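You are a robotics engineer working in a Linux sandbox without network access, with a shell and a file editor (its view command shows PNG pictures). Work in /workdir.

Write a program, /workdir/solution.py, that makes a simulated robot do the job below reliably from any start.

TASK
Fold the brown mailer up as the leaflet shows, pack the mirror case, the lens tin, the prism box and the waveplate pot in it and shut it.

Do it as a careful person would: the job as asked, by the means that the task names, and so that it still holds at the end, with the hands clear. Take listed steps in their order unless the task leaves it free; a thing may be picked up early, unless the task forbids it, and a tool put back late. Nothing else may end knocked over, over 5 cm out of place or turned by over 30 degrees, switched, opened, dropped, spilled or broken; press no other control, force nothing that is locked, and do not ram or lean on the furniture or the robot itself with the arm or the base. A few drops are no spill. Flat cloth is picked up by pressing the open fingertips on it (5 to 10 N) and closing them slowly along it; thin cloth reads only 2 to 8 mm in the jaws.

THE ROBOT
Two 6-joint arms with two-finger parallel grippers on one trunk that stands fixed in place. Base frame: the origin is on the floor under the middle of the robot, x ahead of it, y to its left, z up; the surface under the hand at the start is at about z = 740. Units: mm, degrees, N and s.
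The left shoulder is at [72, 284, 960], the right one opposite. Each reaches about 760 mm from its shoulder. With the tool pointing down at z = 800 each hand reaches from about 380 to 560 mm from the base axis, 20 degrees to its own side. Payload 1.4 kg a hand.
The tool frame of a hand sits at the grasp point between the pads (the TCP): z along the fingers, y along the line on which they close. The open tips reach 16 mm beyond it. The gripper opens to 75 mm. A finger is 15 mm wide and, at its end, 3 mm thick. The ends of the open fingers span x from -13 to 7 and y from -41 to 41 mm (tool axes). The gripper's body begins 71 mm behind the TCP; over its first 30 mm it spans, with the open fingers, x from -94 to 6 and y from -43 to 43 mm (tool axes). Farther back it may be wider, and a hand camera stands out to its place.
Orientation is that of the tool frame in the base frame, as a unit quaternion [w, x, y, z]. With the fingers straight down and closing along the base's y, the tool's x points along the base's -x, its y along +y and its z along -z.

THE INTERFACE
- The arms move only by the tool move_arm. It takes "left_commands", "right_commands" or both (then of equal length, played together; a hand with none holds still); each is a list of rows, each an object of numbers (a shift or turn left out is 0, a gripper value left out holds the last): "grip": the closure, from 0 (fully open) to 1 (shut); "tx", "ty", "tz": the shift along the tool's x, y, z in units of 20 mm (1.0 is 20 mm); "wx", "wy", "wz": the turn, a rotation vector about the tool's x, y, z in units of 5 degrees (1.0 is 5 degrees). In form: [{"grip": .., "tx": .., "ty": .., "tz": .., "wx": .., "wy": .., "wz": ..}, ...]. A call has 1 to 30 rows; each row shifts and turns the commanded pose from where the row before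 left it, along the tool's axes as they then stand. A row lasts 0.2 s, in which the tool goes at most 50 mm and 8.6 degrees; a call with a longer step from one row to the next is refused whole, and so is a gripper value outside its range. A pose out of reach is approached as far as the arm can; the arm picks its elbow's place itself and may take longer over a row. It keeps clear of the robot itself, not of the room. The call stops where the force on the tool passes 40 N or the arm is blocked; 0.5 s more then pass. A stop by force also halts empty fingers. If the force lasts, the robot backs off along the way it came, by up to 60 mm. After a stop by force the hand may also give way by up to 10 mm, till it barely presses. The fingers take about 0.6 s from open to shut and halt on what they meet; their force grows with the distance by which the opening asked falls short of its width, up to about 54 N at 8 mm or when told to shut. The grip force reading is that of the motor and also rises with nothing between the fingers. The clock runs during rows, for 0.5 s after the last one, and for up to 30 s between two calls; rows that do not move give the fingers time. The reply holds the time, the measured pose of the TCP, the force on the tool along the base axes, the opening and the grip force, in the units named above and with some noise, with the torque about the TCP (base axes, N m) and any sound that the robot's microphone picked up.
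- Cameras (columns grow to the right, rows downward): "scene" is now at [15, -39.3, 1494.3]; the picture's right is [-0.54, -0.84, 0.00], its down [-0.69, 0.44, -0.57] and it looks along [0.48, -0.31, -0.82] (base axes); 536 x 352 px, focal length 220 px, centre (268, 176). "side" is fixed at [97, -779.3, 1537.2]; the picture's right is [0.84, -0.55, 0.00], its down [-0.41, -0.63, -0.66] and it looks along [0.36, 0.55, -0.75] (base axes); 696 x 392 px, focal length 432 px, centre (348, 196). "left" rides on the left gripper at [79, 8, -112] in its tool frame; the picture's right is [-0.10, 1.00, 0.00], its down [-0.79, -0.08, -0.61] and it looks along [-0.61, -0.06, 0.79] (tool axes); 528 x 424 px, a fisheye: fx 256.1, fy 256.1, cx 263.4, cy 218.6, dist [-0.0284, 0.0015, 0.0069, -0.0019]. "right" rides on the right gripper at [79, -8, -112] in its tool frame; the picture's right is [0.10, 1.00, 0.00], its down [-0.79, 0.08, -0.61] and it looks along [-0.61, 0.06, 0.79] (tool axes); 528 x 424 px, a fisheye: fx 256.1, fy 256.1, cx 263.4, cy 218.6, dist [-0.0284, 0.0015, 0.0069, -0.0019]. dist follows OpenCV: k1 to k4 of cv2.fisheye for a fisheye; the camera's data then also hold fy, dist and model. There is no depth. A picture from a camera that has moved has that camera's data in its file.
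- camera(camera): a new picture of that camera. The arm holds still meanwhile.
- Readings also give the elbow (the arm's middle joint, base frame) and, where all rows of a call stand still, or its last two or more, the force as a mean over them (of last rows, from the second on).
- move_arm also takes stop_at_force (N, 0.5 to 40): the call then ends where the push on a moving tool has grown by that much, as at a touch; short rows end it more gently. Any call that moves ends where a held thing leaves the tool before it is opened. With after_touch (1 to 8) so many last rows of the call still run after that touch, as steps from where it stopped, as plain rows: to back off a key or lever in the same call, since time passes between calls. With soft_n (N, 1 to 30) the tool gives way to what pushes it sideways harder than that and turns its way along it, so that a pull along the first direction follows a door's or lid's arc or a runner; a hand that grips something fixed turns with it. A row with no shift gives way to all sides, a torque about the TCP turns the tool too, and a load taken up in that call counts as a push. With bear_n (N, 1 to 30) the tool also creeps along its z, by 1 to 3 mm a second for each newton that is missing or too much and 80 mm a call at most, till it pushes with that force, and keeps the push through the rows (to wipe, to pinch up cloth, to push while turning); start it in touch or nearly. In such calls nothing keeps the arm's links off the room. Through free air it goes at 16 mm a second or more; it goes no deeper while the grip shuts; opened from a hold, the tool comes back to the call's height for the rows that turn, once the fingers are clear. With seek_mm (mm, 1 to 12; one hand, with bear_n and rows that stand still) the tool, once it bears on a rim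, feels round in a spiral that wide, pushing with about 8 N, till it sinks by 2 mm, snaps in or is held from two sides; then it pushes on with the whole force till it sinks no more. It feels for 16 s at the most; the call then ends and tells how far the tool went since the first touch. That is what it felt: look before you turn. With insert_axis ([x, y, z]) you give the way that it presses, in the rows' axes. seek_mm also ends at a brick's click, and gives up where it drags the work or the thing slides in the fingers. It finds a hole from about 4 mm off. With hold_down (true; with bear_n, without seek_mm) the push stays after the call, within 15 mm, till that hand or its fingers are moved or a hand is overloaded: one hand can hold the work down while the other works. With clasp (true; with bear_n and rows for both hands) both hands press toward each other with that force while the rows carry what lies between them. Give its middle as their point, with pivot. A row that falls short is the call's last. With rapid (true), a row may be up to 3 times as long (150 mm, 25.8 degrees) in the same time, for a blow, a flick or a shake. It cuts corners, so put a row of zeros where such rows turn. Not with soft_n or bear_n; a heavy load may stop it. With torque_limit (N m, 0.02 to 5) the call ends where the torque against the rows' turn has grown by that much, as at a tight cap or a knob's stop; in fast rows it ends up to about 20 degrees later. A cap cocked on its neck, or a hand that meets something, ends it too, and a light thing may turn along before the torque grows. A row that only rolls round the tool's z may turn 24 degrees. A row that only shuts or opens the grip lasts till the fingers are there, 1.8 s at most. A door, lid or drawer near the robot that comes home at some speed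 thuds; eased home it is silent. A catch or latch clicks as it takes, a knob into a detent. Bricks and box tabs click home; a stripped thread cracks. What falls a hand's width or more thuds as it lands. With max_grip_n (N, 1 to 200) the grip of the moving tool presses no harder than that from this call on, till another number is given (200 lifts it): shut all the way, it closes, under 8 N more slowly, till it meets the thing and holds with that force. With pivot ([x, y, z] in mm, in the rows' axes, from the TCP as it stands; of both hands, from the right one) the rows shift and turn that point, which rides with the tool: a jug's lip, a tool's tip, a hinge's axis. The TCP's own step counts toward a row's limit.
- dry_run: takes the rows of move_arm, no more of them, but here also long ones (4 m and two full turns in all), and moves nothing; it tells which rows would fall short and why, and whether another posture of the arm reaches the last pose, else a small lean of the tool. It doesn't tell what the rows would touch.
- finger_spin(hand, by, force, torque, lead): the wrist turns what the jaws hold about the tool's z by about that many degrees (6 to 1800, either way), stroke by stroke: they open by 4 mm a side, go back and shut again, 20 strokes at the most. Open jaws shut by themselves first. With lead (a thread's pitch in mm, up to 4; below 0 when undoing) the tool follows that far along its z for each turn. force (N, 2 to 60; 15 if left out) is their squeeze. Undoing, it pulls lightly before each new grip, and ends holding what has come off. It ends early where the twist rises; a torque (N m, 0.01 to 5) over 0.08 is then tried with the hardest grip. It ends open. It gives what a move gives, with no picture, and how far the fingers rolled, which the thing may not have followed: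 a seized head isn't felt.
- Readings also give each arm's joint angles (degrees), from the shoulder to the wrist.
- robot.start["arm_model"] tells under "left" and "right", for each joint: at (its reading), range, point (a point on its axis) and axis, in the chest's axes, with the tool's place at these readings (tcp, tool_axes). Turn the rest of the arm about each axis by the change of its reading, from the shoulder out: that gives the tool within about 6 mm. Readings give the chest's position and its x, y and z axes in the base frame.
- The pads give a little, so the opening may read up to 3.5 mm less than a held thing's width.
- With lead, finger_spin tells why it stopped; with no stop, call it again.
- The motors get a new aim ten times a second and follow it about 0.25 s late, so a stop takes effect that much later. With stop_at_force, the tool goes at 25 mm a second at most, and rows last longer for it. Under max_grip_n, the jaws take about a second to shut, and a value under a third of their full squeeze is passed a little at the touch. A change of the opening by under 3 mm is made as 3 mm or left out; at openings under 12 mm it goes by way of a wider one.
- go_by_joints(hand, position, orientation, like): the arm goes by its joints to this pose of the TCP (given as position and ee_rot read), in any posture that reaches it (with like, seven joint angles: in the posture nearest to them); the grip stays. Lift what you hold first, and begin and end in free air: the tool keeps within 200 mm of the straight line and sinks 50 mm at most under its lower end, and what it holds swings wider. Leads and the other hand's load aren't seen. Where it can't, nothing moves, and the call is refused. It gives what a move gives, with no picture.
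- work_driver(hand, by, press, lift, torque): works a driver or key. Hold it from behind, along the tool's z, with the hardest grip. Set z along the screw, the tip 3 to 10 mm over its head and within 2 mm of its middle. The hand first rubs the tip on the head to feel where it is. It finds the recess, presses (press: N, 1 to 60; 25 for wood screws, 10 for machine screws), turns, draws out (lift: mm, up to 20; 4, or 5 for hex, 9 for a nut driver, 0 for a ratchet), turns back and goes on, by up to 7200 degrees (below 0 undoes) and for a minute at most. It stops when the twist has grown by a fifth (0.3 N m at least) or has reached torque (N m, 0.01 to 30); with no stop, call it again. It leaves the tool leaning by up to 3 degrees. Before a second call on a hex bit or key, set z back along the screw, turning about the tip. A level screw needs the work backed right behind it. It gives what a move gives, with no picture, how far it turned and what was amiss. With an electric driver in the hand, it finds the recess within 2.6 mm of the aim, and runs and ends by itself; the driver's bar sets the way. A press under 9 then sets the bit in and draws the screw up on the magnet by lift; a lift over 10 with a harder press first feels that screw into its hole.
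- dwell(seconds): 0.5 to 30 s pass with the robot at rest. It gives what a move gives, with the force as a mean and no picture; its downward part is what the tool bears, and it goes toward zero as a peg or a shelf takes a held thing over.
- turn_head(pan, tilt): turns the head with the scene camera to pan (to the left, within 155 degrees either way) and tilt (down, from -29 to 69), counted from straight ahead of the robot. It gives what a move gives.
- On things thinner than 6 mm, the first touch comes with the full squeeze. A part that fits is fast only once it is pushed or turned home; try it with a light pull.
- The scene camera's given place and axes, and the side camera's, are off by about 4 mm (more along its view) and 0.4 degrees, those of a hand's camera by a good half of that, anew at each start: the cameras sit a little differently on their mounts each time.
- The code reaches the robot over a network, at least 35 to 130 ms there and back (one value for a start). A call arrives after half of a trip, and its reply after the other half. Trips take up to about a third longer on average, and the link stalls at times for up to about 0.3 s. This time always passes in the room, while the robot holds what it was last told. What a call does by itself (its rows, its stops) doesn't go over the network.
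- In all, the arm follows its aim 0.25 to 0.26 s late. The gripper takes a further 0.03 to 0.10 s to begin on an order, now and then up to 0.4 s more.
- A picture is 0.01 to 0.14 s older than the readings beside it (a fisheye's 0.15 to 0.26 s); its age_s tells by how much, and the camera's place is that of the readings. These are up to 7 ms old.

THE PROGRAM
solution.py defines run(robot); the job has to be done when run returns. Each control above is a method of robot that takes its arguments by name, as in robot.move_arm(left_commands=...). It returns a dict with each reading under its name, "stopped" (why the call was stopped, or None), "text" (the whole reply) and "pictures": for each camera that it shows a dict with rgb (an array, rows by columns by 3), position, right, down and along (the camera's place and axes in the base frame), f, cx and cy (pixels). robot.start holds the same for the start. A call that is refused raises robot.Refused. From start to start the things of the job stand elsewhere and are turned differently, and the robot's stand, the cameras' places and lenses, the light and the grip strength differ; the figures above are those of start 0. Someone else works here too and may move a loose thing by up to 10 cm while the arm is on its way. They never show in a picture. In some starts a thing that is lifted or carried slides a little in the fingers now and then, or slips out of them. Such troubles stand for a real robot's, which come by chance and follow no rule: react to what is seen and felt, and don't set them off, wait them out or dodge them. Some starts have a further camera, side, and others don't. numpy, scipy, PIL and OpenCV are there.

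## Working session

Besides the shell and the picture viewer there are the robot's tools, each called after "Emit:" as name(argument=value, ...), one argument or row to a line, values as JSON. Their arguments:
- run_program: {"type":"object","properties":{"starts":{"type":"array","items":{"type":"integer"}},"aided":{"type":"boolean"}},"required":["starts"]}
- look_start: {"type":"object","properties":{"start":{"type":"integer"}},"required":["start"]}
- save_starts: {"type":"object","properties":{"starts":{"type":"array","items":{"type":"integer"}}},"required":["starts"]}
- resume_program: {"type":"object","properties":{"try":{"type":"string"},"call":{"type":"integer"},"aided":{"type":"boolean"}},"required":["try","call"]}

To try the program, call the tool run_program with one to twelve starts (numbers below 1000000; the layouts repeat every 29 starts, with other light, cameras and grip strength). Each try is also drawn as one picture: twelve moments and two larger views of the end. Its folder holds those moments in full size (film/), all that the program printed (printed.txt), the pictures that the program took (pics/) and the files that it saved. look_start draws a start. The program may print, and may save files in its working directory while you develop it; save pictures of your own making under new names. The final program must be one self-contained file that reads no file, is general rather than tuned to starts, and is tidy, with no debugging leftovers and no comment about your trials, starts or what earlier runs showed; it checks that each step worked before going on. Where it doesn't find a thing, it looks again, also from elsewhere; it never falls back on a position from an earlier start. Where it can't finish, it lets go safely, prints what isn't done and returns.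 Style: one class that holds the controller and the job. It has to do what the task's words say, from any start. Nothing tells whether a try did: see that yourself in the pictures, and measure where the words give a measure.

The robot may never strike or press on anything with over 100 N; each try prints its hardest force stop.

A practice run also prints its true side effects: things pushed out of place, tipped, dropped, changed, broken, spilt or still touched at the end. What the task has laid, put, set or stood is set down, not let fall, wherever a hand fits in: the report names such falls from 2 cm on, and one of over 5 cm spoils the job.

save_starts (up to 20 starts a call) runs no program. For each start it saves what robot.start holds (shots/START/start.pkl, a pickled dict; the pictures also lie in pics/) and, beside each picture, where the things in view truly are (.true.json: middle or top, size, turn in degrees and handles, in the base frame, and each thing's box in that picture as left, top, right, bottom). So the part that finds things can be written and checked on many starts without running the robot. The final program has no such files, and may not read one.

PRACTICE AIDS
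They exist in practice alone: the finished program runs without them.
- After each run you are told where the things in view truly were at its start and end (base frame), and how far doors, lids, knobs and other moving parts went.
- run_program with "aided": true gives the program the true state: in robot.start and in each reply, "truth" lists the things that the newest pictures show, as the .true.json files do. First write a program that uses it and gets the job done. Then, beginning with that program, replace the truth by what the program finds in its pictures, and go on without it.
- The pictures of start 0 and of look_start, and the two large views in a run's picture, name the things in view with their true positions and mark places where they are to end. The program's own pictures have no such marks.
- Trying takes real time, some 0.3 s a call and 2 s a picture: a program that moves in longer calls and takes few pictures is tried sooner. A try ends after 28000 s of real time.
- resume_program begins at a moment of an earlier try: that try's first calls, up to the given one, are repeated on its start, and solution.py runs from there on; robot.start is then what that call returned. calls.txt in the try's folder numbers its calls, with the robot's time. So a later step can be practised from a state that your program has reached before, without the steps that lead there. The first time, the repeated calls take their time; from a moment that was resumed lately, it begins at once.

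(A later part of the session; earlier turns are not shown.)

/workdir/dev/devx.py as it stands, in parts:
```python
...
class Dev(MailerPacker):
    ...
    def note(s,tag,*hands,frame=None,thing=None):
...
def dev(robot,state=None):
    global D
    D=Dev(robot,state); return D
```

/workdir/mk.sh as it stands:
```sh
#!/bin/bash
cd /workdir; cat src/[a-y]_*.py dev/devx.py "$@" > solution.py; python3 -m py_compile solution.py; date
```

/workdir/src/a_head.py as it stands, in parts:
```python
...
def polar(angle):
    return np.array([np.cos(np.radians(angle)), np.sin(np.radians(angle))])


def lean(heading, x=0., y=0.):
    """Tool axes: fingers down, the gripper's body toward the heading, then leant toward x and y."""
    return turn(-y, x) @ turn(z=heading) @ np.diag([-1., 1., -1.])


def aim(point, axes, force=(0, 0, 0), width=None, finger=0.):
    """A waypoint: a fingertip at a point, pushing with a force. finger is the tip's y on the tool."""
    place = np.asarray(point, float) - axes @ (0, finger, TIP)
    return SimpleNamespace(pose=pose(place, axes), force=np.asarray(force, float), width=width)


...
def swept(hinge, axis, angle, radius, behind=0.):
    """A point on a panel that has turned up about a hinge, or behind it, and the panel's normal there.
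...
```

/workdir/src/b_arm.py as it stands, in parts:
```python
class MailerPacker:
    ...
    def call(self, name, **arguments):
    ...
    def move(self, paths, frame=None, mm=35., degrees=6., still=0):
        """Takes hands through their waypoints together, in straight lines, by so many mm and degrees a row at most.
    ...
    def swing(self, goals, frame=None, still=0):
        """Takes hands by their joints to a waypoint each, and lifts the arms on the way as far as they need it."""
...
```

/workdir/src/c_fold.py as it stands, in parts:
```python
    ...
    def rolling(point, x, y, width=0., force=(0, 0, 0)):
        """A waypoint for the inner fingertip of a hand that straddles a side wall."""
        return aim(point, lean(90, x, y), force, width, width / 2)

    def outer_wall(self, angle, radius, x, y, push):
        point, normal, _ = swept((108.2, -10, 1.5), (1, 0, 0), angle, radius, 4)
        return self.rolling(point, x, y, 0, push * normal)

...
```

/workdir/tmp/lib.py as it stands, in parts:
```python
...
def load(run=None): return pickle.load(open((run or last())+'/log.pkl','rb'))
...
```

```bash
cd /workdir && sed -n '/state 12 /,/#353/p' runs/064_start1/notes.txt | cut -c1-150; echo; sed -n '/state 7 /,/state 12/p' runs/064_start3/notes.txt | cut -c1-150;  sed -n '/state 16 /,/state 19/p' runs/064_start3/notes.txt | grep -v "inside\|things\| fit" | cut -c1-170; sed -n '/state 0 /,/RETRY/p' runs/064_start4/notes.txt | cut -c1-170
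```

```text
== state 12 roll the right side in call 300
 fit 0.94 LID~2(0) LW~2(1) RW~2(0) #306 d=-1,0,0 BW=89
 fit 0.94 LID~2(0) #310 d=-0,0,0
wing max #314 d=-1,0,0 LID=-8 LW=172 | l [62 70 106] e[2 3 2] F[1 -2 0] w0.0
 fit 0.93 w465/746/499 LID~-0(-1) LW~105(103) #318 d=-2,0,0 LID=-1 LW=103
== state 13 fold the left wing call 318
 fit 0.94 LID~-0(-1) #323 d=-2,0,-0
wing max #327 d=-8,9,5 RW=8 | r [65 80 103] e[5 14 -1] F[1 0 -1] w0.0
 fit 0.94 w432/424/410 LID~-1(-2) RW~15(11) #331 d=-1,1,-1 RI=98 RW=11
RETRY fold the right wing #331
 fit 0.93 FW~90(90) BW~89(89) LID~-0(-2) #332 d=-1,1,-1
pinch #335 d=-1,-1,-1 | l [-34 -68 39] e[2 -1 4] F[0 -1 1] w2.5
 fit 0.94 LID~1(-1) LW~105(103) RW~14(11) #341 d=-1,1,0
 fit 0.94 LID~1(-1) #345 d=-2,1,-0
wing max #349 d=-7,8,5 RW=8 | r [64 79 104] e[4 12 0] F[1 -1 0] w0.0
 fit 0.94 w443/417/406 LID~-0(-2) RW~16(11) #353 d=-2,1,0 RW=11

== state 7 fold the left ears in call 217
under #220 d=-1,1,0 tilt 12 FW=77 | l [234 -18 5] e[1 -3 -1] F[1 0 0] w0.0 | r [-67 -63 63] e[1 0 1] F[0 -1 0] w2.2
down #221 d=-3,4,-1 FW=88 LO=10 LT=6 LI=5 | l [230 -12 23] e[2 -2 0] F[1 0 -2] w0.0 | r [-61 -63 37] e[7 4 2] F[1 0 18] w2.2
O up #222 d=-3,4,-1 LO=86 | l [115 -11 107] e[-1 -1 1] F[1 0 1] w0.0
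 fit 0.95 w475/478 BW~75(75) LO~40(40) #224 d=-1,0,0 LO=40 LT=1 LI=1
== state 8 raise the left side call 224
 fit 0.95 FW~87(86) BW~75(75) LID~1(1) #229 d=-0,1,0 FW=86
pinch #232 d=0,-1,0 FW=88 | l [-67 -68 35] e[1 -1 0] F[0 -1 2] w2.2
 fit 0.95 FW~87(89) BW~75(75) #234 d=-0,0,0
 >> 237 stopped in row 3 (right hand): the force on the tool passed its limit at 40 N (the readings are from after the stop); the commanded pose is no
MISHAP raise the right side: stopped in row 3 (right hand): the force on the tool passed its limit at 40 N (the readings are from after the stop); the
 fit 0.95 w561/535 BW~75(76) RO~1(0) #247 d=-1,2,0
RETRY raise the right side #247
 fit 0.95 FW~87(79) BW~75(76) LID~1(1) #248 d=-1,2,0
pinch #251 d=-1,1,0 FW=89 | l [-67 -65 35] e[1 2 0] F[1 1 3] w2.2
 fit 0.95 FW~87(89) BW~74(75) #253 d=-1,1,0
 >> 256 stopped in row 3 (right hand): the force on the tool passed its limit at 40 N (the readings are from after the stop); the commanded pose is no
MISHAP raise the right side: stopped in row 3 (right hand): the force on the tool passed its limit at 40 N (the readings are from after the stop); the
 fit 0.94 w720/724 BW~74(76) RO~2(0) #266 d=0,3,1
RETRY raise the right side #266
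 fit 0.94 FW~87(79) BW~74(76) LID~1(1) #267 d=0,2,1
pinch #270 d=0,0,1 FW=89 LO=38 | l [-67 -65 35] e[1 2 0] F[0 0 1] w2.2
 fit 0.93 FW~87(89) BW~74(75) #272 d=0,2,1
under #275 d=1,0,0 tilt 12 FW=78 | r [234 -16 5] e[1 -1 -1] F[1 1 -1] w0.0 | l [-67 -64 62] e[1 -1 0] F[0 0 0] w2.2
down #276 d=1,2,1 FW=88 RO=9 RT=5 RI=4 | r [230 -11 23] e[2 -1 0] F[0 0 -1] w0.0 | l [-62 -65 34] e[6 2 -1] F[2 0 15] w2.2
O up #277 d=1,3,1 RO=84 RT=7 RI=6 | r [115 -10 107] e[-1 0 0] F[2 -2 0] w0.0
 fit 0.92 w701/697 BW~74(75) RO~39(38) #279 d=-0,3,0 RO=38 RT=1 RI=1
== state 9 raise the right side call 279
nudge #282 d=-0,3,0 tilt 1 RW=4 | r [129 70 110] e[1 0 -2] F[0 3 0] w0.0
 fit 0.93 w628/627 BW~87(86) #285 d=0,2,0 BW=86 RW=2
== state 10 square the back wall call 285
T #289 d=-1,2,0 RBE=89 RO=83 RT=91 RI=14 | r [101 -4 55] e[0 -3 -1] F[-1 0 3] w55.8
I #290 d=-1,1,0 RBE=92 RO=90 RT=99 RI=49 | r [90 -1 19] e[-3 2 6] F[1 0 4] w40.2
 >> 291 stopped in row 3 (right hand): the held thing left the tool; the commanded pose is now the measured one
pinch 34.1 #294 d=-1,2,1 RFE=90 RBE=90 RT=70 RI=110 | r [105 0 19] e[0 3 2] F[0 0 0] w8.5
drag #295 d=-1,2,1 | r [105 0 19] e[0 3 11] F[1 -1 27] w8.5
pinch 35.3 #297 d=-1,2,1 RT=76 RI=104 | r [106 -1 19] e[1 2 2] F[0 0 1] w8.8
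drag #298 d=-1,2,1 | r [104 0 19] e[0 3 11] F[1 -2 27] w8.8
pinch 36.0 #300 d=-1,2,1 | r [106 0 18] e[1 3 1] F[0 1 0] w8.8
drag #301 d=-1,2,1 | r [104 0 20] e[0 3 12] F[1 -2 27] w8.8
pinch 35.0 #303 d=-1,2,1 RT=78 RI=102 | r [106 -1 18] e[1 2 1] F[0 -1 0] w8.8
drag #304 d=-1,2,1 | r [105 0 19] e[0 3 11] F[0 -2 26] w8.8
 fit 0.93 w585/2366/4615 LID~2(1) #308 d=-0,1,1
RETRY roll the right side in #308
T #312 d=-0,-0,1 | r [113 -16 42] e[12 -15 -14] F[0 0 1] w56.0
I #313 d=-0,-0,1 | r [95 -5 12] e[2 -2 -1] F[1 -1 1] w43.0
pinch 33.1 #315 d=-0,-0,1 | r [107 -4 12] e[2 -1 -5] F[-1 1 0] w8.8
drag #316 d=-0,-0,1 | r [104 -2 15] e[-1 1 7] F[1 -2 25] w8.8
pinch 35.0 #318 d=-0,-0,1 | r [106 -4 12] e[2 -1 -5] F[-2 1 0] w8.8
drag #319 d=-0,-0,1 | r [104 -2 15] e[-1 1 7] F[0 -1 25] w8.8
 >> 321 heard: click, click
pinch 35.6 #321 d=-0,-0,1 RT=80 RI=100 | r [106 -4 14] e[1 -1 -3] F[-1 0 0] w8.8
drag #322 d=-0,-0,1 | r [104 -2 16] e[-1 1 8] F[0 -1 24] w8.8
 fit 0.93 w534/2322/4570 LID~0(1) #326 d=0,0,1 BW=88
== state 11 roll the right side in call 326
 fit 0.94 FW~90(88) BW~88(88) LID~2(1) #331 d=-1,1,1
pinch #334 d=-1,-4,1 | r [-69 -69 33] e[-1 -2 -2] F[0 -1 2] w2.2
 fit 0.93 FW~90(89) BW~87(88) #336 d=0,2,1
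T #340 d=0,2,1 LBE=89 LO=86 LT=94 LI=15 | l [101 -9 48] e[0 -8 -8] F[-1 1 4] w55.8
I #341 d=0,2,1 LFE=90 LO=89 LT=98 LI=52 | l [91 -7 9] e[-2 -4 -4] F[0 -1 0] w40.5
 >> 342 stopped in row 3 (left hand): the held thing left the tool; the commanded pose is now the measured one
pinch 35.2 #345 d=0,2,1 LT=69 LI=111 | l [107 -5 11] e[2 -2 -6] F[-1 1 -2] w8.5
drag #346 d=0,2,1 | l [103 -6 8] e[-1 -3 0] F[-2 1 20] w8.5
pinch 36.8 #348 d=0,2,1 | l [107 -5 12] e[2 -2 -5] F[0 0 -1] w8.5
drag #349 d=0,2,1 | l [103 -5 9] e[-2 -2 1] F[-2 1 20] w8.5
pinch 37.0 #351 d=0,2,1 | l [106 -4 13] e[2 -1 -4] F[-1 0 0] w8.5
drag #352 d=0,2,1 | l [103 -4 10] e[-2 -1 2] F[-1 1 20] w8.5
pinch 21.7 #354 d=0,2,1 | l [106 -4 14] e[2 -1 -3] F[0 0 0] w8.8
drag #355 d=0,2,1 LT=72 LI=108 | l [103 -4 10] e[-2 -1 2] F[-2 0 20] w9.0
 fit 0.94 w350/2171/4685 LID~2(1) #359 d=-0,1,1 LT=75 LI=105
RETRY roll the left side in #359
T #363 d=-0,1,1 | l [113 -18 42] e[11 -16 -14] F[1 0 1] w55.8
I #364 d=-0,1,1 | l [93 -3 12] e[0 0 -1] F[1 0 1] w42.8
pinch 33.9 #366 d=1,1,1 LT=77 | l [107 -3 12] e[3 0 -5] F[-1 2 0] w8.8
drag #367 d=1,1,1 | l [103 -4 9] e[-2 -1 1] F[-2 2 19] w8.8
pinch 35.6 #369 d=1,1,1 | l [107 -4 13] e[2 -1 -4] F[-1 1 0] w8.8
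drag #370 d=1,1,1 LI=103 | l [103 -3 10] e[-1 0 2] F[-1 2 20] w8.8
pinch 35.9 #372 d=1,1,1 | l [107 -3 13] e[2 0 -4] F[0 0 0] w8.8
drag #373 d=1,1,1 LT=78 | l [102 -3 10] e[-3 0 2] F[-1 1 20] w8.8
pinch 36.1 #375 d=1,1,1 LI=101 | l [107 -2 14] e[2 1 -3] F[-1 1 0] w8.8
drag #376 d=1,1,1 | l [103 -2 11] e[-2 1 3] F[-2 2 20] w8.8
 fit 0.94 w393/2207/4596 LID~2(1) #380 d=1,0,1
RETRY roll the left side in #380
T #384 d=1,0,1 | l [113 -19 41] e[11 -17 -15] F[0 -1 0] w56.0
I #385 d=1,0,1 | l [93 -3 12] e[0 0 -1] F[0 -1 0] w43.0
 >> 387 heard: click, click
pinch 32.9 #387 d=1,0,1 | l [107 -2 11] e[2 1 -6] F[-1 2 -1] w8.8
drag #388 d=1,0,1 | l [103 -3 8] e[-2 0 0] F[-2 2 18] w8.8
 fit 0.93 w385/2174/4635 LID~1(1) #392 d=1,1,1
== state 12 roll the left side in call 392
== state 16 pack the prism box call 468
see waveplate pot 0.71 [4 1.7 4.9] #475 d=-0,2,0 true-est [0.8 0.5] z749 yaw 134 tilt 0
guide [-1 -1 -1] #477 d=-0,2,0 | r [355 284 30] e[-2 1 2] F[0 -1 1] w65.8
down #478 d=-0,2,0 | r [662 -350 751] e[1 2 3] F[-1 1 1] w65.8
MISHAP pack the waveplate pot: the waveplate pot is not in the fingers #480 d=-0,2,-0
RETRY pack the waveplate pot #499
see waveplate pot 0.73 [2.6 1.1 5.4] #506 d=-0,2,0 true-est [3.3 0.5] z749 yaw 130 tilt 0
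guide [0 -1 -2] #508 d=-0,2,0 | r [429 235 30] e[-1 0 2] F[0 1 0] w65.8
down #509 d=-0,2,0 | r [616 -425 750] e[1 1 2] F[0 1 0] w65.8
guide [-1 2 0] #514 d=-0,2,0 | r [28 25 37] e[2 -2 -1] F[0 0 1] w40.2
placed #515 d=-0,2,0 | r [27 31 10] e[1 -2 1] F[1 -3 3] w40.2
packed #519 d=-0,2,0 true-est [-2.5 2.2] z752 yaw 144 tilt 0
== state 17 pack the waveplate pot call 528
see mirror case 0.80 [-1.4 0.8 -0.1] #535 d=-0,2,0 true-est [-3.1 0.4] z749 yaw -157 tilt 0
guide [-1 1 -1] #537 d=-0,2,0 | l [-428 24 29] e[1 1 1] F[0 -1 1] w75.0
down #538 d=-0,2,0 | l [394 431 748] e[0 -1 0] F[0 0 1] w75.0
guide [0 0 0] #543 d=-0,2,0 RW=101 | l [33 -26 39] e[0 0 1] F[-1 0 1] w51.0
placed #544 d=-0,2,0 | l [30 -26 13] e[-3 -3 4] F[-2 -1 4] w51.0
packed #548 d=-0,2,1 RW=96 true-est [-1.4 -0.6] z752 yaw -180 tilt 0
== state 18 pack the mirror case call 557
see lens tin 0.68 [-1.7 1.2 0.1] #564 d=-1,0,1 true-est [-2.1 0.9] z749 yaw 136 tilt 0
guide [0 1 0] #566 d=-1,0,1 | l [-403 114 28] e[1 0 0] F[0 0 1] w72.0
down #567 d=-1,0,1 | l [489 405 748] e[0 -1 0] F[-1 0 1] w72.0
guide [0 0 0] #572 d=-1,0,1 | l [-34 -28 37] e[0 0 -1] F[-1 0 1] w46.0
placed #573 d=-1,0,1 | l [-31 -22 28] e[3 4 19] F[-2 -3 10] w46.0
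MISHAP pack the lens tin: the lens tin does not get down to the floor #573 d=-1,0,1
RETRY pack the lens tin #599
see lens tin 0.68 [-1.3 1.4 -0.4] #606 d=-1,0,1 true-est [-3 0.6] z749 yaw 137 tilt 0
guide [0 0 0] #608 d=-1,0,1 | l [-400 118 28] e[0 0 0] F[0 0 0] w72.0
down #609 d=-1,0,1 | l [491 403 749] e[1 0 1] F[0 -1 0] w72.0
guide [1 0 0] #614 d=-1,0,1 | l [-35 -27 38] e[-1 1 0] F[1 0 0] w46.0
placed #615 d=-1,0,1 | l [-30 -19 27] e[4 7 18] F[-1 -2 10] w46.0
MISHAP pack the lens tin: the lens tin does not get down to the floor #615 d=-1,0,1
RETRY pack the lens tin #641
see lens tin 0.68 [-1.4 1.2 0 ] #648 d=-1,1,0 true-est [-2.9 0.4] z749 yaw 137 tilt 0
guide [0 1 -1] #650 d=-1,1,0 | l [-396 121 29] e[1 0 1] F[0 0 1] w72.0
down #651 d=-1,1,0 | l [492 400 749] e[1 -1 1] F[0 0 1] w72.0
guide [0 0 0] #656 d=-1,1,0 | l [-35 -28 37] e[-1 0 -1] F[-1 0 1] w46.0
placed #657 d=-1,1,0 | l [-34 -26 11] e[0 0 2] F[0 0 3] w46.0
packed #661 d=-1,1,0 true-est [1 -2.1] z752 yaw 125 tilt 0
== state 19 pack the lens tin call 670
== state 0 find the blank call 29
things {'pris': 0.86, 'wave': 0.85, 'mirr': 0.85, 'lens': 0.76} #33 d=-0,-0,-0
see waveplate pot 0.80 [3.3 -1.5 19.3] #36 d=-0,-0,0 true-est [-3.6 0.2] z749 yaw -71 tilt 0
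guide [0 -1 0] #38 d=-0,-0,0 | r [283 161 28] e[-2 -1 0] F[0 0 1] w66.2
down #39 d=-0,-0,0 | r [400 -372 748] e[0 1 0] F[0 0 0] w66.2
MISHAP clear the table: the waveplate pot is not in the fingers #41 d=-0,-0,-0
 fit 0.96 #53 d=-0,-0,-0
RETRY clear the table #53
```

```bash
cd /workdir; grep -l max_grip dev/*.py old/*/*.py old/*.py 2>/dev/null; grep -h "^pinch [0-9]" runs/06[24]*/notes.txt runs/05[78]*/notes.txt | awk '{print $2, $NF}' | tr '\n' ';'; cat > tmp/q.py <<'E'
exec(open('/workdir/tmp/lib.py').read())
for run,a,b in (('064_start3',477,484),('064_start4',38,45)):
  L=load('/workdir/runs/'+run)
  for e in L:
    if a<=e['call']<=b:
        n=e['now']; t=e['T']['waveplate pot']; print(e['call'],e['name'],n['right_position'],n['right_width'],n['right_finger_force'],t['centre'],t['tilt'],e['reply'].get('stopped'), 'truth' in e['reply'] and len(e['reply']['truth']))
E
python3 tmp/q.py
```

```text
dev/e22.py
dev/e24.py
dev/e25.py
dev/e26.py
dev/e28.py
8.9 w9.1;13.8 w9.1;10.0 w9.1;18.1 w9.0;11.1 w9.1;19.6 w8.9;15.5 w9.0;9.5 w9.1;34.1 w8.5;35.3 w8.8;36.0 w8.8;35.0 w8.8;33.1 w8.8;35.0 w8.8;35.6 w8.8;35.2 w8.5;36.8 w8.5;37.0 w8.5;21.7 w8.8;33.9 w8.8;35.6 w8.8;35.9 w8.8;36.1 w8.8;32.9 w8.8;477 move_arm [654.6, -349.3, 779.9] 65.8 0.0 [616.0, -427.0, 749.0] 0 None 16
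478 move_arm [654.5, -349.1, 760.2] 65.8 0.1 [616.0, -427.0, 749.0] 0 None 16
479 move_arm [653.2, -349.2, 757.7] 0.0 41.1 [616.0, -427.0, 749.0] 0 None 16
480 move_arm [650.3, -349.1, 779.0] 0.0 41.1 [616.0, -427.0, 749.0] 0 None 16
481 move_arm [651.9, -349.2, 782.7] 49.0 0.0 [616.0, -427.0, 749.0] 0 None 16
482 move_arm [652.8, -350.5, 786.2] 49.0 0.0 [616.0, -427.0, 749.0] 0 None 16
483 move_arm [653.0, -349.2, 786.3] 49.0 0.0 [616.0, -427.0, 749.0] 0 None 16
484 move_arm [653.1, -349.2, 786.4] 49.0 0.0 [616.0, -427.0, 749.0] 0 None 16
38 move_arm [394.6, -373.1, 783.8] 66.2 0.1 [386.0, -435.0, 749.0] 0 None 16
39 move_arm [395.1, -374.0, 764.0] 66.2 0.0 [386.0, -435.0, 749.0] 0 None 16
40 move_arm [395.0, -373.5, 763.8] 0.0 39.1 [386.0, -435.0, 749.0] 0 None 16
41 move_arm [394.2, -374.4, 792.5] 0.0 38.9 [386.0, -435.0, 749.0] 0 None 16
42 move_arm [394.0, -374.7, 792.9] 49.0 0.0 [386.0, -435.0, 749.0] 0 None 16
43 move_arm [393.7, -374.7, 796.1] 49.0 0.0 [386.0, -435.0, 749.0] 0 None 16
44 move_arm [393.7, -374.8, 796.1] 49.0 0.0 [386.0, -435.0, 749.0] 0 None 16
45 move_arm [393.9, -374.8, 796.2] 49.0 0.1 [386.0, -435.0, 749.0] 0 None 16
```

```bash
cd /workdir && cat > dev/e35.py <<'E'
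def job(robot):
    s=dev(robot,'runs/064_start3/10'); worker='right'
    def topping(angle, behind, width, push):
        point, normal, _ = swept((108.2, -3, 64.5), (1, 0, 0), angle, 33, behind)
        return s.rolling(point, 20, -20, width, push * normal)
    def lowering(angle, slant, radius, push, margin):
        point, normal, _ = swept((101.4, -3, 64.5), (1, 0, 0), angle, radius, 1.5)
        return s.rolling(point, slant, -20, (110 + margin - point[0]) / polar(slant)[0], (0, 0, push * normal[2]))
    def squeezing(height, pull=0., width=None, x=104.8):
        return aim((x, -3, height), lean(90, 0, -20), (0, 0, -pull), width)
    s.swing({worker: s.rolling((275, -15, 80), 48, -8)})
    s.move({worker: [s.outer_wall(15, 150, 48, -8, 0), s.outer_wall(24, 115, 46, -10, 0)]})
    s.move({worker: [s.outer_wall(*row) for row in ((55, 108, 38, -12, .8), (72, 102, 30, -15, 1.4), (89, 96, 20, -20, 1.8))]}, mm=12)
    s.move({worker: [topping(*row) for row in ((100, 4, 0, 3.5), (120, 4, 30, 4), (145, 3.5, 56, 4), (165, 3, 56, 4), (182, 2, 56, 4))]}, mm=6, still=1)
    s.move({worker: [lowering(*row) for row in ((200, 17, 35, 4, 5), (220, 10, 42, 3, 4), (235, 5, 52, 2, 4), (242, 0, 59, 1, 4))]}, mm=5, still=1)
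    s.move({worker: [squeezing(14, 0, 24, 98)]}, still=2)
    def rd(t): s.note(f'{t} f={s.now["right_finger_force"]} t={s.now["clock"]}',worker)
    for w in (13,12,11,10,9.5,9,8.5,8,7.5,7):
        s.move({worker: [squeezing(17, 0, w)]}, still=6); rd(f'w{w}')
        s.call('dwell',seconds=1); rd('  dwell')
        s.move({worker: [squeezing(17, 0, 22)]}, still=3)
    row=lambda g:[dict(grip=g)]*8
    for n in (8,12,16,20):
        s.call('move_arm',right_commands=row(1),max_grip_n=n); rd(f'max {n}')
        s.call('dwell',seconds=1); rd('  dwell')
        s.call('move_arm',right_commands=row(1-22/75))
    s.call('move_arm',right_commands=row(1),max_grip_n=30); rd('max 30')
    for n in (20,12,8):
        s.call('move_arm',right_commands=row(1),max_grip_n=n); rd(f' down to {n}')
E
./mk.sh dev/e35.py
```

```text
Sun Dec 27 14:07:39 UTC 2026
```

Emit:
resume_program(
  try="064_start3",
  call=285,
  aided=true,
)

```text
start 3: the program ran to its end; ended at 719 s after 56 calls; force stops 2, the hardest at 40 N; side effects: wj mailer front is still touched; wj mailer right side is still touched; wj mailer right inner is still touched; picture: runs/065_start3/film.png
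truly, at the start (base frame, mm): brown mailer middle [418.0, -189.0, 741.0], turned -72.0 degrees; mirror case middle [323.0, 125.0, 749.0], turned 155.0 degrees; brown mailer inside top [421.0, -188.0, 743.0], turned -72.0 degrees; lens tin middle [499.0, 149.0, 749.0], turned 101.0 degrees; prism box middle [352.0, -511.0, 749.0], turned -78.0 degrees; waveplate pot middle [661.0, -354.0, 749.0], turned 134.0 degrees; brown mailer left inner wall middle [354.0, 10.0, 741.0], turned to 0.0 degrees (shut 90.0, open 0.0); brown mailer left wall top middle [365.0, -22.0, 741.0], turned to 0.0 degrees (shut 90.0, open 0.0); brown mailer left front ear middle [284.0, -90.0, 741.0], turned to -0.0 degrees (shut 90.0, open 0.0); brown mailer left outer wall middle [375.0, -56.0, 741.0], turned to 0.0 degrees (shut 90.0, open 0.0); brown mailer front wall middle [324.0, -219.0, 741.0], turned to 0.0 degrees (shut 90.0, open 0.0); brown mailer right front ear middle [366.0, -347.0, 741.0], turned to -0.0 degrees (shut 90.0, open 0.0); brown mailer left back ear middle [469.0, -31.0, 741.0], turned to 0.0 degrees (shut 90.0, open 0.0); brown mailer right outer wall middle [460.0, -322.0, 741.0], turned to 0.0 degrees (shut 90.0, open 0.0); brown mailer right wall top middle [471.0, -356.0, 741.0], turned to 0.0 degrees (shut 90.0, open 0.0); brown mailer right inner wall middle [481.0, -388.0, 741.0], turned to 0.0 degrees (shut 90.0, open 0.0)
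truly, at the end (base frame, mm): brown mailer middle [381.0, -3.0, 742.0], turned -92.0 degrees; mirror case middle [394.0, 432.0, 749.0], turned -157.0 degrees; brown mailer inside top [385.0, -3.0, 743.0], turned -92.0 degrees; lens tin middle [489.0, 406.0, 749.0], turned 136.0 degrees; prism box middle [352.0, -511.0, 749.0], turned -78.0 degrees; waveplate pot middle [661.0, -354.0, 749.0], turned 134.0 degrees; brown mailer right outer wall middle [376.0, -111.0, 773.0], turned to 89.7 degrees (shut 90.0, open 0.0); brown mailer right inner wall middle [376.0, -105.0, 775.0], turned to 99.7 degrees (shut 90.0, open 0.0); brown mailer right front ear middle [339.0, -106.0, 773.0], turned to 89.6 degrees (shut 90.0, open 0.0); brown mailer right wall top middle [376.0, -108.0, 805.0], turned to 80.7 degrees (shut 90.0, open 0.0); brown mailer right back ear middle [414.0, -110.0, 773.0], turned to 89.6 degrees (shut 90.0, open 0.0); brown mailer left front ear middle [348.0, 103.0, 773.0], turned to 90.8 degrees (shut 90.0, open 0.0); brown mailer front wall middle [313.0, 0.0, 773.0], turned to 88.4 degrees (shut 90.0, open 0.0); brown mailer left outer wall middle [386.0, 130.0, 761.0], turned to 37.7 degrees (shut 90.0, open 0.0); brown mailer left back ear middle [423.0, 102.0, 773.0], turned to 87.0 degrees (shut 90.0, open 0.0); brown mailer left wall top middle [387.0, 158.0, 782.0], turned to 1.0 degrees (shut 90.0, open 0.0)
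truly, parts that move: brown mailer left inner wall turns from 90 (shut) to 0 (open) degrees: 0 at the start, -1.5 to 5.7 on the way, 1.2 at the end; brown mailer left wall top turns from 90 (shut) to 0 (open) degrees: 0 at the start, -1.6 to 6.5 on the way, 1 at the end; brown mailer left front ear turns from 90 (shut) to 0 (open) degrees: -0 at the start, -18.8 to 153 on the way, 90.8 at the end; brown mailer left outer wall turns from 90 (shut) to 0 (open) degrees: 0 at the start, 0 to 85.9 on the way, 37.7 at the end; brown mailer front wall turns from 90 (shut) to 0 (open) degrees: 0 at the start, 0 to 143.1 on the way, 88.4 at the end; brown mailer right front ear turns from 90 (shut) to 0 (open) degrees: -0 at the start, -18.8 to 153.6 on the way, 89.6 at the end; brown mailer left back ear turns from 90 (shut) to 0 (open) degrees: 0 at the start, -19.4 to 147 on the way, 87 at the end; brown mailer right outer wall turns from 90 (shut) to 0 (open) degrees: 0 at the start, 0 to 90.3 on the way, 89.7 at the end
DONE 341
```

```bash
cd /workdir; cut -c1-130 $(ls -d runs/* | tail -1)/notes.txt
```

```text
 >> 291 stopped in row 3 (right hand): the held thing left the tool; the commanded pose is now the measured one
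 >> 294 stopped in row 4 (right hand): the held thing left the tool; the commanded pose is now the measured one
w13 f=5.6 t=629.1 #296 d=-1,2,0 RBE=90 RO=90 RT=69 RI=107 | r [105 0 19] e[0 3 2] F[0 2 1] w11.8
 dwell f=3.7 t=630.7 #297 d=-1,2,0 RFE=90 | r [105 0 19] e[0 3 2] F[0 1 0] w11.5
w12 f=0.1 t=634.5 #299 d=-1,2,0 | r [104 -2 18] e[-1 1 1] F[-1 0 0] w12.5
 dwell f=0.0 t=636.0 #300 d=-1,2,0 | r [104 -2 18] e[-1 1 1] F[-1 1 0] w12.5
w11 f=1.5 t=640.5 #302 d=-1,2,0 | r [105 -2 18] e[0 1 1] F[0 1 1] w11.5
 dwell f=1.9 t=642.1 #303 d=-1,2,0 | r [105 -2 18] e[0 1 1] F[0 1 0] w11.5
w10 f=1.2 t=646.1 #305 d=-1,2,0 RT=74 RI=105 | r [106 -2 18] e[1 1 1] F[1 0 1] w10.2
 dwell f=1.0 t=647.6 #306 d=-1,2,0 | r [106 -2 18] e[1 1 1] F[-1 0 0] w10.2
w9.5 f=1.2 t=651.6 #308 d=-1,2,0 RT=76 RI=103 | r [106 -2 18] e[1 1 1] F[1 1 -1] w10.0
 dwell f=1.1 t=653.2 #309 d=-1,2,0 | r [106 -2 18] e[1 1 1] F[0 0 1] w10.0
w9 f=28.7 t=657.7 #311 d=-1,2,0 RT=79 RI=102 | r [106 -3 17] e[1 0 0] F[-1 0 -2] w8.8
 dwell f=55.0 t=659.2 #312 d=-1,2,0 | r [105 -4 17] e[1 -1 0] F[1 1 -1] w8.5
w8.5 f=33.9 t=662.8 #314 d=-1,2,0 | r [105 -3 17] e[1 0 0] F[0 0 0] w8.8
 dwell f=33.9 t=664.4 #315 d=-1,2,0 | r [105 -3 17] e[1 0 0] F[-1 1 0] w8.8
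w8 f=9.8 t=668.1 #317 d=-1,2,0 | r [106 -4 18] e[1 -1 1] F[-1 1 0] w9.2
 dwell f=10.2 t=669.7 #318 d=-1,2,0 | r [106 -4 18] e[1 -1 1] F[-1 1 -1] w9.2
w7.5 f=33.7 t=673.7 #320 d=-1,2,0 | r [105 -4 18] e[1 0 1] F[0 0 0] w8.8
 dwell f=34.6 t=675.3 #321 d=-1,2,0 | r [105 -4 18] e[1 0 1] F[1 0 0] w8.8
w7 f=36.1 t=678.8 #323 d=-1,2,0 | r [106 -4 17] e[1 -1 0] F[1 -1 -1] w8.8
 dwell f=36.2 t=680.4 #324 d=-1,2,1 | r [106 -4 17] e[1 -1 0] F[-1 0 0] w8.8
max 8 f=10.3 t=684.9 #326 d=-1,2,1 | r [105 -5 17] e[1 -2 0] F[0 0 0] w9.2
 dwell f=10.2 t=686.5 #327 d=-1,2,1 | r [105 -5 17] e[1 -2 0] F[0 0 0] w9.2
 >> 329 heard: click, click
max 12 f=24.5 t=692.1 #329 d=-1,2,1 RT=80 | r [106 -4 17] e[1 -1 0] F[1 0 0] w9.0
 dwell f=24.1 t=693.6 #330 d=-1,2,1 | r [106 -4 17] e[1 -1 0] F[0 1 0] w9.0
max 16 f=24.5 t=699.0 #332 d=-1,2,1 RI=100 | r [106 -4 17] e[1 -1 0] F[1 0 0] w9.0
 dwell f=24.2 t=700.6 #333 d=-1,2,1 | r [106 -4 17] e[1 -1 0] F[0 0 0] w9.0
max 20 f=35.9 t=706.1 #335 d=-1,2,1 | r [106 -4 18] e[1 -1 1] F[0 1 -1] w8.8
 dwell f=35.8 t=707.7 #336 d=-1,2,1 | r [106 -4 18] e[1 -1 1] F[1 0 0] w8.8
max 30 f=35.3 t=712.9 #338 d=-1,2,1 | r [106 -4 18] e[1 -1 1] F[0 0 0] w8.8
 down to 20 f=35.3 t=715.0 #339 d=-1,2,1 | r [106 -4 18] e[1 -1 1] F[0 0 0] w8.8
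 down to 12 f=35.2 t=717.2 #340 d=-1,2,1 | r [106 -4 18] e[1 -1 1] F[0 -1 -1] w8.8
 down to 8 f=35.4 t=719.4 #341 d=-1,2,1 | r [106 -4 18] e[1 -1 1] F[0 -1 0] w8.8
```

```bash
cd /workdir && python3 - <<'E'
t=open('dev/e35.py').read()
t=t[:t.index("    for w in (13")]+'''    row=lambda g,n=8:[dict(grip=g)]*n
    s.move({worker: [squeezing(17, 0, 22)]}, still=3)
    F=lambda:(s.now["right_finger_force"],s.now["right_width"])
    for n in (7.5,6,4):
        o=[]
        for k in range(5):
            t=s.now['clock']; s.call('move_arm',right_commands=row(1,6),max_grip_n=n); o.append((*F(),round(s.now['clock']-t,1)))
            s.call('move_arm',right_commands=row(1-20/75,3))
        s.note(f'max {n} {o}')
    s.call('move_arm',right_commands=row(1-22/75,3),max_grip_n=200)
    for a,b in ((12.5,8),(12.5,7.5),(12,8.5)):
        o=[]
        for k in range(5):
            s.call('move_arm',right_commands=row(1-a/75,3)+row(1-b/75,5)); o.append(F())
            s.call('move_arm',right_commands=row(1-20/75,3))
        s.note(f'two {a} {b} {o}')
'''
open('dev/e35.py','w').write(t)
E
./mk.sh dev/e35.py
```

```text
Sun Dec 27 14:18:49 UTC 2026
```

Emit:
resume_program(
  try="064_start3",
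  call=285,
  aided=false,
)

```text
start 3: the program ran to its end; ended at 731 s after 70 calls; force stops 0; side effects: wj mailer front is still touched; picture: runs/066_start3/film.png
truly, at the start (base frame, mm): brown mailer middle [418.0, -189.0, 741.0], turned -72.0 degrees; mirror case middle [323.0, 125.0, 749.0], turned 155.0 degrees; brown mailer inside top [421.0, -188.0, 743.0], turned -72.0 degrees; lens tin middle [499.0, 149.0, 749.0], turned 101.0 degrees; prism box middle [352.0, -511.0, 749.0], turned -78.0 degrees; waveplate pot middle [661.0, -354.0, 749.0], turned 134.0 degrees; brown mailer left inner wall middle [354.0, 10.0, 741.0], turned to 0.0 degrees (shut 90.0, open 0.0); brown mailer left wall top middle [365.0, -22.0, 741.0], turned to 0.0 degrees (shut 90.0, open 0.0); brown mailer left front ear middle [284.0, -90.0, 741.0], turned to -0.0 degrees (shut 90.0, open 0.0); brown mailer left outer wall middle [375.0, -56.0, 741.0], turned to 0.0 degrees (shut 90.0, open 0.0); brown mailer front wall middle [324.0, -219.0, 741.0], turned to 0.0 degrees (shut 90.0, open 0.0); brown mailer right front ear middle [366.0, -347.0, 741.0], turned to -0.0 degrees (shut 90.0, open 0.0); brown mailer left back ear middle [469.0, -31.0, 741.0], turned to 0.0 degrees (shut 90.0, open 0.0); brown mailer right outer wall middle [460.0, -322.0, 741.0], turned to 0.0 degrees (shut 90.0, open 0.0); brown mailer right wall top middle [471.0, -356.0, 741.0], turned to 0.0 degrees (shut 90.0, open 0.0); brown mailer right inner wall middle [481.0, -388.0, 741.0], turned to 0.0 degrees (shut 90.0, open 0.0)
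truly, at the end (base frame, mm): brown mailer middle [381.0, -3.0, 741.0], turned -93.0 degrees; mirror case middle [394.0, 432.0, 749.0], turned -157.0 degrees; brown mailer inside top [385.0, -4.0, 743.0], turned -93.0 degrees; prism box middle [352.0, -511.0, 749.0], turned -78.0 degrees; waveplate pot middle [661.0, -354.0, 749.0], turned 134.0 degrees; brown mailer right inner wall middle [376.0, -105.0, 775.0], turned to 99.1 degrees (shut 90.0, open 0.0); brown mailer right outer wall middle [376.0, -112.0, 773.0], turned to 89.6 degrees (shut 90.0, open 0.0); brown mailer right front ear middle [339.0, -107.0, 773.0], turned to 89.6 degrees (shut 90.0, open 0.0); brown mailer right wall top middle [376.0, -109.0, 805.0], turned to 80.1 degrees (shut 90.0, open 0.0); brown mailer right back ear middle [414.0, -110.0, 773.0], turned to 89.6 degrees (shut 90.0, open 0.0); brown mailer left front ear middle [348.0, 103.0, 773.0], turned to 90.8 degrees (shut 90.0, open 0.0); brown mailer front wall middle [313.0, 0.0, 773.0], turned to 88.1 degrees (shut 90.0, open 0.0); brown mailer left outer wall middle [387.0, 130.0, 761.0], turned to 37.6 degrees (shut 90.0, open 0.0); brown mailer left back ear middle [423.0, 101.0, 773.0], turned to 87.0 degrees (shut 90.0, open 0.0); brown mailer left wall top middle [388.0, 157.0, 782.0], turned to 1.0 degrees (shut 90.0, open 0.0); brown mailer right lid wing middle [445.0, -127.0, 871.0], turned to 1.3 degrees (shut 90.0, open 0.0)
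truly, parts that move: brown mailer left inner wall turns from 90 (shut) to 0 (open) degrees: 0 at the start, 0 to 1.2 on the way, 1.2 at the end; brown mailer left wall top turns from 90 (shut) to 0 (open) degrees: 0 at the start, 0 to 1.1 on the way, 1 at the end; brown mailer left front ear turns from 90 (shut) to 0 (open) degrees: -0 at the start, -0 to 90.9 on the way, 90.8 at the end; brown mailer left outer wall turns from 90 (shut) to 0 (open) degrees: 0 at the start, 0 to 37.7 on the way, 37.6 at the end; brown mailer front wall turns from 90 (shut) to 0 (open) degrees: 0 at the start, 0 to 88.4 on the way, 88.1 at the end; brown mailer right front ear turns from 90 (shut) to 0 (open) degrees: -0 at the start, -0 to 91.3 on the way, 89.6 at the end; brown mailer left back ear turns from 90 (shut) to 0 (open) degrees: 0 at the start, 0 to 87.2 on the way, 87 at the end; brown mailer right outer wall turns from 90 (shut) to 0 (open) degrees: 0 at the start, 0 to 90.1 on the way, 89.6 at the end
DONE 355
```

```bash
cd /workdir; cut -c1-170 $(ls -d runs/* | tail -1)/notes.txt
```

```text
 >> 291 stopped in row 3 (right hand): the held thing left the tool; the commanded pose is now the measured one
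max 7.5 [(3.7, 20.0, 2.6), (6.7, 20.2, 1.8), (5.9, 20.0, 1.8), (5.9, 20.0, 1.7), (5.3, 20.0, 1.8)] #304 d=0,2,-0
max 6 [(5.0, 20.0, 1.8), (5.2, 19.8, 1.8), (4.4, 19.8, 1.8), (4.4, 19.8, 1.7), (4.4, 19.8, 1.8)] #314 d=0,2,-0
max 4 [(3.1, 19.5, 1.8), (3.7, 19.5, 1.8), (3.7, 19.5, 1.8), (3.9, 19.5, 1.8), (3.4, 19.5, 1.8)] #324 d=0,2,-0
 >> 326 stopped in row 2 (right hand): the held thing left the tool; the commanded pose is now the measured one
two 12.5 8 [(0.1, 13.0), (8.2, 9.0), (26.8, 8.8), (9.4, 9.2), (35.2, 8.8)] #335 d=0,2,-0
two 12.5 7.5 [(36.9, 8.8), (36.1, 8.8), (35.5, 8.8), (35.3, 8.8), (35.8, 8.8)] #345 d=0,2,-0
 >> 348 heard: click, click
two 12 8.5 [(34.6, 8.8), (29.7, 8.8), (34.4, 8.8), (34.3, 8.8), (32.2, 8.8)] #355 d=0,2,-0
```

```bash
cd /workdir && ls runs | tail -3 && python3 - <<'E'
t=open('dev/e35.py').read()
t=t[:t.index("    for n in (7.5,6,4)")]+'''    for n,rows in ((8,8),(9,8),(10,8),(7.5,22)):
        o=[]
        for k in range(6 if rows==8 else 3):
            t=s.now['clock']; s.call('move_arm',right_commands=row(1,rows),max_grip_n=n); o.append((*F(),round(s.now['clock']-t,1)))
            s.call('move_arm',right_commands=row(1-20/75,3),max_grip_n=200)
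        s.note(f'max {n} {o}')
'''
open('dev/e35.py','w').write(t)
E
./mk.sh dev/e35.py
```

```text
064_start8
065_start3
066_start3
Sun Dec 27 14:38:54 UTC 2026
```

Emit:
resume_program(
  try="064_start3",
  call=285,
  aided=true,
)

```text
start 3: the program ran to its end; ended at 716 s after 51 calls; force stops 0; side effects: wj mailer front is still touched; wj mailer right side is still touched; wj mailer right inner is still touched; picture: runs/067_start3/film.png
truly, at the start (base frame, mm): brown mailer middle [418.0, -189.0, 741.0], turned -72.0 degrees; mirror case middle [323.0, 125.0, 749.0], turned 155.0 degrees; brown mailer inside top [421.0, -188.0, 743.0], turned -72.0 degrees; lens tin middle [499.0, 149.0, 749.0], turned 101.0 degrees; prism box middle [352.0, -511.0, 749.0], turned -78.0 degrees; waveplate pot middle [661.0, -354.0, 749.0], turned 134.0 degrees; brown mailer left inner wall middle [354.0, 10.0, 741.0], turned to 0.0 degrees (shut 90.0, open 0.0); brown mailer left wall top middle [365.0, -22.0, 741.0], turned to 0.0 degrees (shut 90.0, open 0.0); brown mailer left front ear middle [284.0, -90.0, 741.0], turned to -0.0 degrees (shut 90.0, open 0.0); brown mailer left outer wall middle [375.0, -56.0, 741.0], turned to 0.0 degrees (shut 90.0, open 0.0); brown mailer front wall middle [324.0, -219.0, 741.0], turned to 0.0 degrees (shut 90.0, open 0.0); brown mailer right front ear middle [366.0, -347.0, 741.0], turned to -0.0 degrees (shut 90.0, open 0.0); brown mailer left back ear middle [469.0, -31.0, 741.0], turned to 0.0 degrees (shut 90.0, open 0.0); brown mailer right outer wall middle [460.0, -322.0, 741.0], turned to 0.0 degrees (shut 90.0, open 0.0); brown mailer right wall top middle [471.0, -356.0, 741.0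], turned to 0.0 degrees (shut 90.0, open 0.0); brown mailer right inner wall middle [481.0, -388.0, 741.0], turned to 0.0 degrees (shut 90.0, open 0.0)
truly, at the end (base frame, mm): brown mailer middle [380.0, -3.0, 741.0], turned -92.0 degrees; mirror case middle [394.0, 432.0, 749.0], turned -157.0 degrees; brown mailer inside top [384.0, -3.0, 743.0], turned -92.0 degrees; prism box middle [352.0, -511.0, 749.0], turned -78.0 degrees; waveplate pot middle [661.0, -354.0, 749.0], turned 134.0 degrees; brown mailer right inner wall middle [376.0, -99.0, 776.0], turned to 91.7 degrees (shut 90.0, open 0.0); brown mailer right outer wall middle [376.0, -112.0, 773.0], turned to 89.0 degrees (shut 90.0, open 0.0); brown mailer right front ear middle [339.0, -107.0, 773.0], turned to 89.5 degrees (shut 90.0, open 0.0); brown mailer right wall top middle [376.0, -109.0, 805.0], turned to 76.6 degrees (shut 90.0, open 0.0); brown mailer right back ear middle [415.0, -110.0, 774.0], turned to 89.5 degrees (shut 90.0, open 0.0); brown mailer left front ear middle [347.0, 103.0, 773.0], turned to 90.8 degrees (shut 90.0, open 0.0); brown mailer front wall middle [313.0, 0.0, 773.0], turned to 88.5 degrees (shut 90.0, open 0.0); brown mailer left outer wall middle [386.0, 130.0, 761.0], turned to 37.7 degrees (shut 90.0, open 0.0); brown mailer left back ear middle [424.0, 102.0, 774.0], turned to 87.1 degrees (shut 90.0, open 0.0); brown mailer left wall top middle [387.0, 158.0, 782.0], turned to 1.0 degrees (shut 90.0, open 0.0); brown mailer back wall middle [449.0, -6.0, 773.0], turned to 85.7 degrees (shut 90.0, open 0.0)
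truly, parts that move: brown mailer left inner wall turns from 90 (shut) to 0 (open) degrees: 0 at the start, 0 to 1.2 on the way, 1.2 at the end; brown mailer left wall top turns from 90 (shut) to 0 (open) degrees: 0 at the start, 0 to 1.1 on the way, 1 at the end; brown mailer left front ear turns from 90 (shut) to 0 (open) degrees: -0 at the start, -0 to 90.9 on the way, 90.8 at the end; brown mailer left outer wall turns from 90 (shut) to 0 (open) degrees: 0 at the start, 0 to 37.7 on the way, 37.7 at the end; brown mailer front wall turns from 90 (shut) to 0 (open) degrees: 0 at the start, 0 to 88.5 on the way, 88.5 at the end; brown mailer right front ear turns from 90 (shut) to 0 (open) degrees: -0 at the start, -0 to 91.3 on the way, 89.5 at the end; brown mailer left back ear turns from 90 (shut) to 0 (open) degrees: 0 at the start, 0 to 87.2 on the way, 87.1 at the end; brown mailer right outer wall turns from 90 (shut) to 0 (open) degrees: 0 at the start, 0 to 90 on the way, 89 at the end
DONE 336
```

```bash
cd /workdir; cut -c1-190 $(ls -d runs/* | tail -1)/notes.txt
```

```text
 >> 291 stopped in row 3 (right hand): the held thing left the tool; the commanded pose is now the measured one
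 >> 296 stopped in row 2 (right hand): the held thing left the tool; the commanded pose is now the measured one
max 8 [(6.1, 22.5, 2.1), (10.8, 19.5, 2.2), (9.4, 19.2, 2.2), (9.2, 19.0, 2.2), (8.5, 19.0, 2.2), (6.7, 18.8, 2.2)] #306 d=-1,2,1 RFE=90 RBE=90 RO=89 RT=79 RI=90
max 9 [(6.5, 18.8, 2.1), (6.5, 18.5, 2.2), (5.9, 18.5, 2.2), (7.6, 17.2, 2.8), (7.8, 18.0, 2.4), (9.9, 17.5, 2.6)] #318 d=-1,2,1
max 10 [(7.7, 18.0, 2.6), (10.0, 18.0, 2.2), (7.8, 17.2, 2.3), (8.0, 18.0, 2.2), (8.0, 17.5, 2.6), (7.3, 17.2, 2.2)] #330 d=-1,1,1 RT=77
max 7.5 [(7.3, 17.8, 5.2), (9.8, 16.5, 5.0), (8.3, 16.8, 5.3)] #336 d=-1,1,1
```

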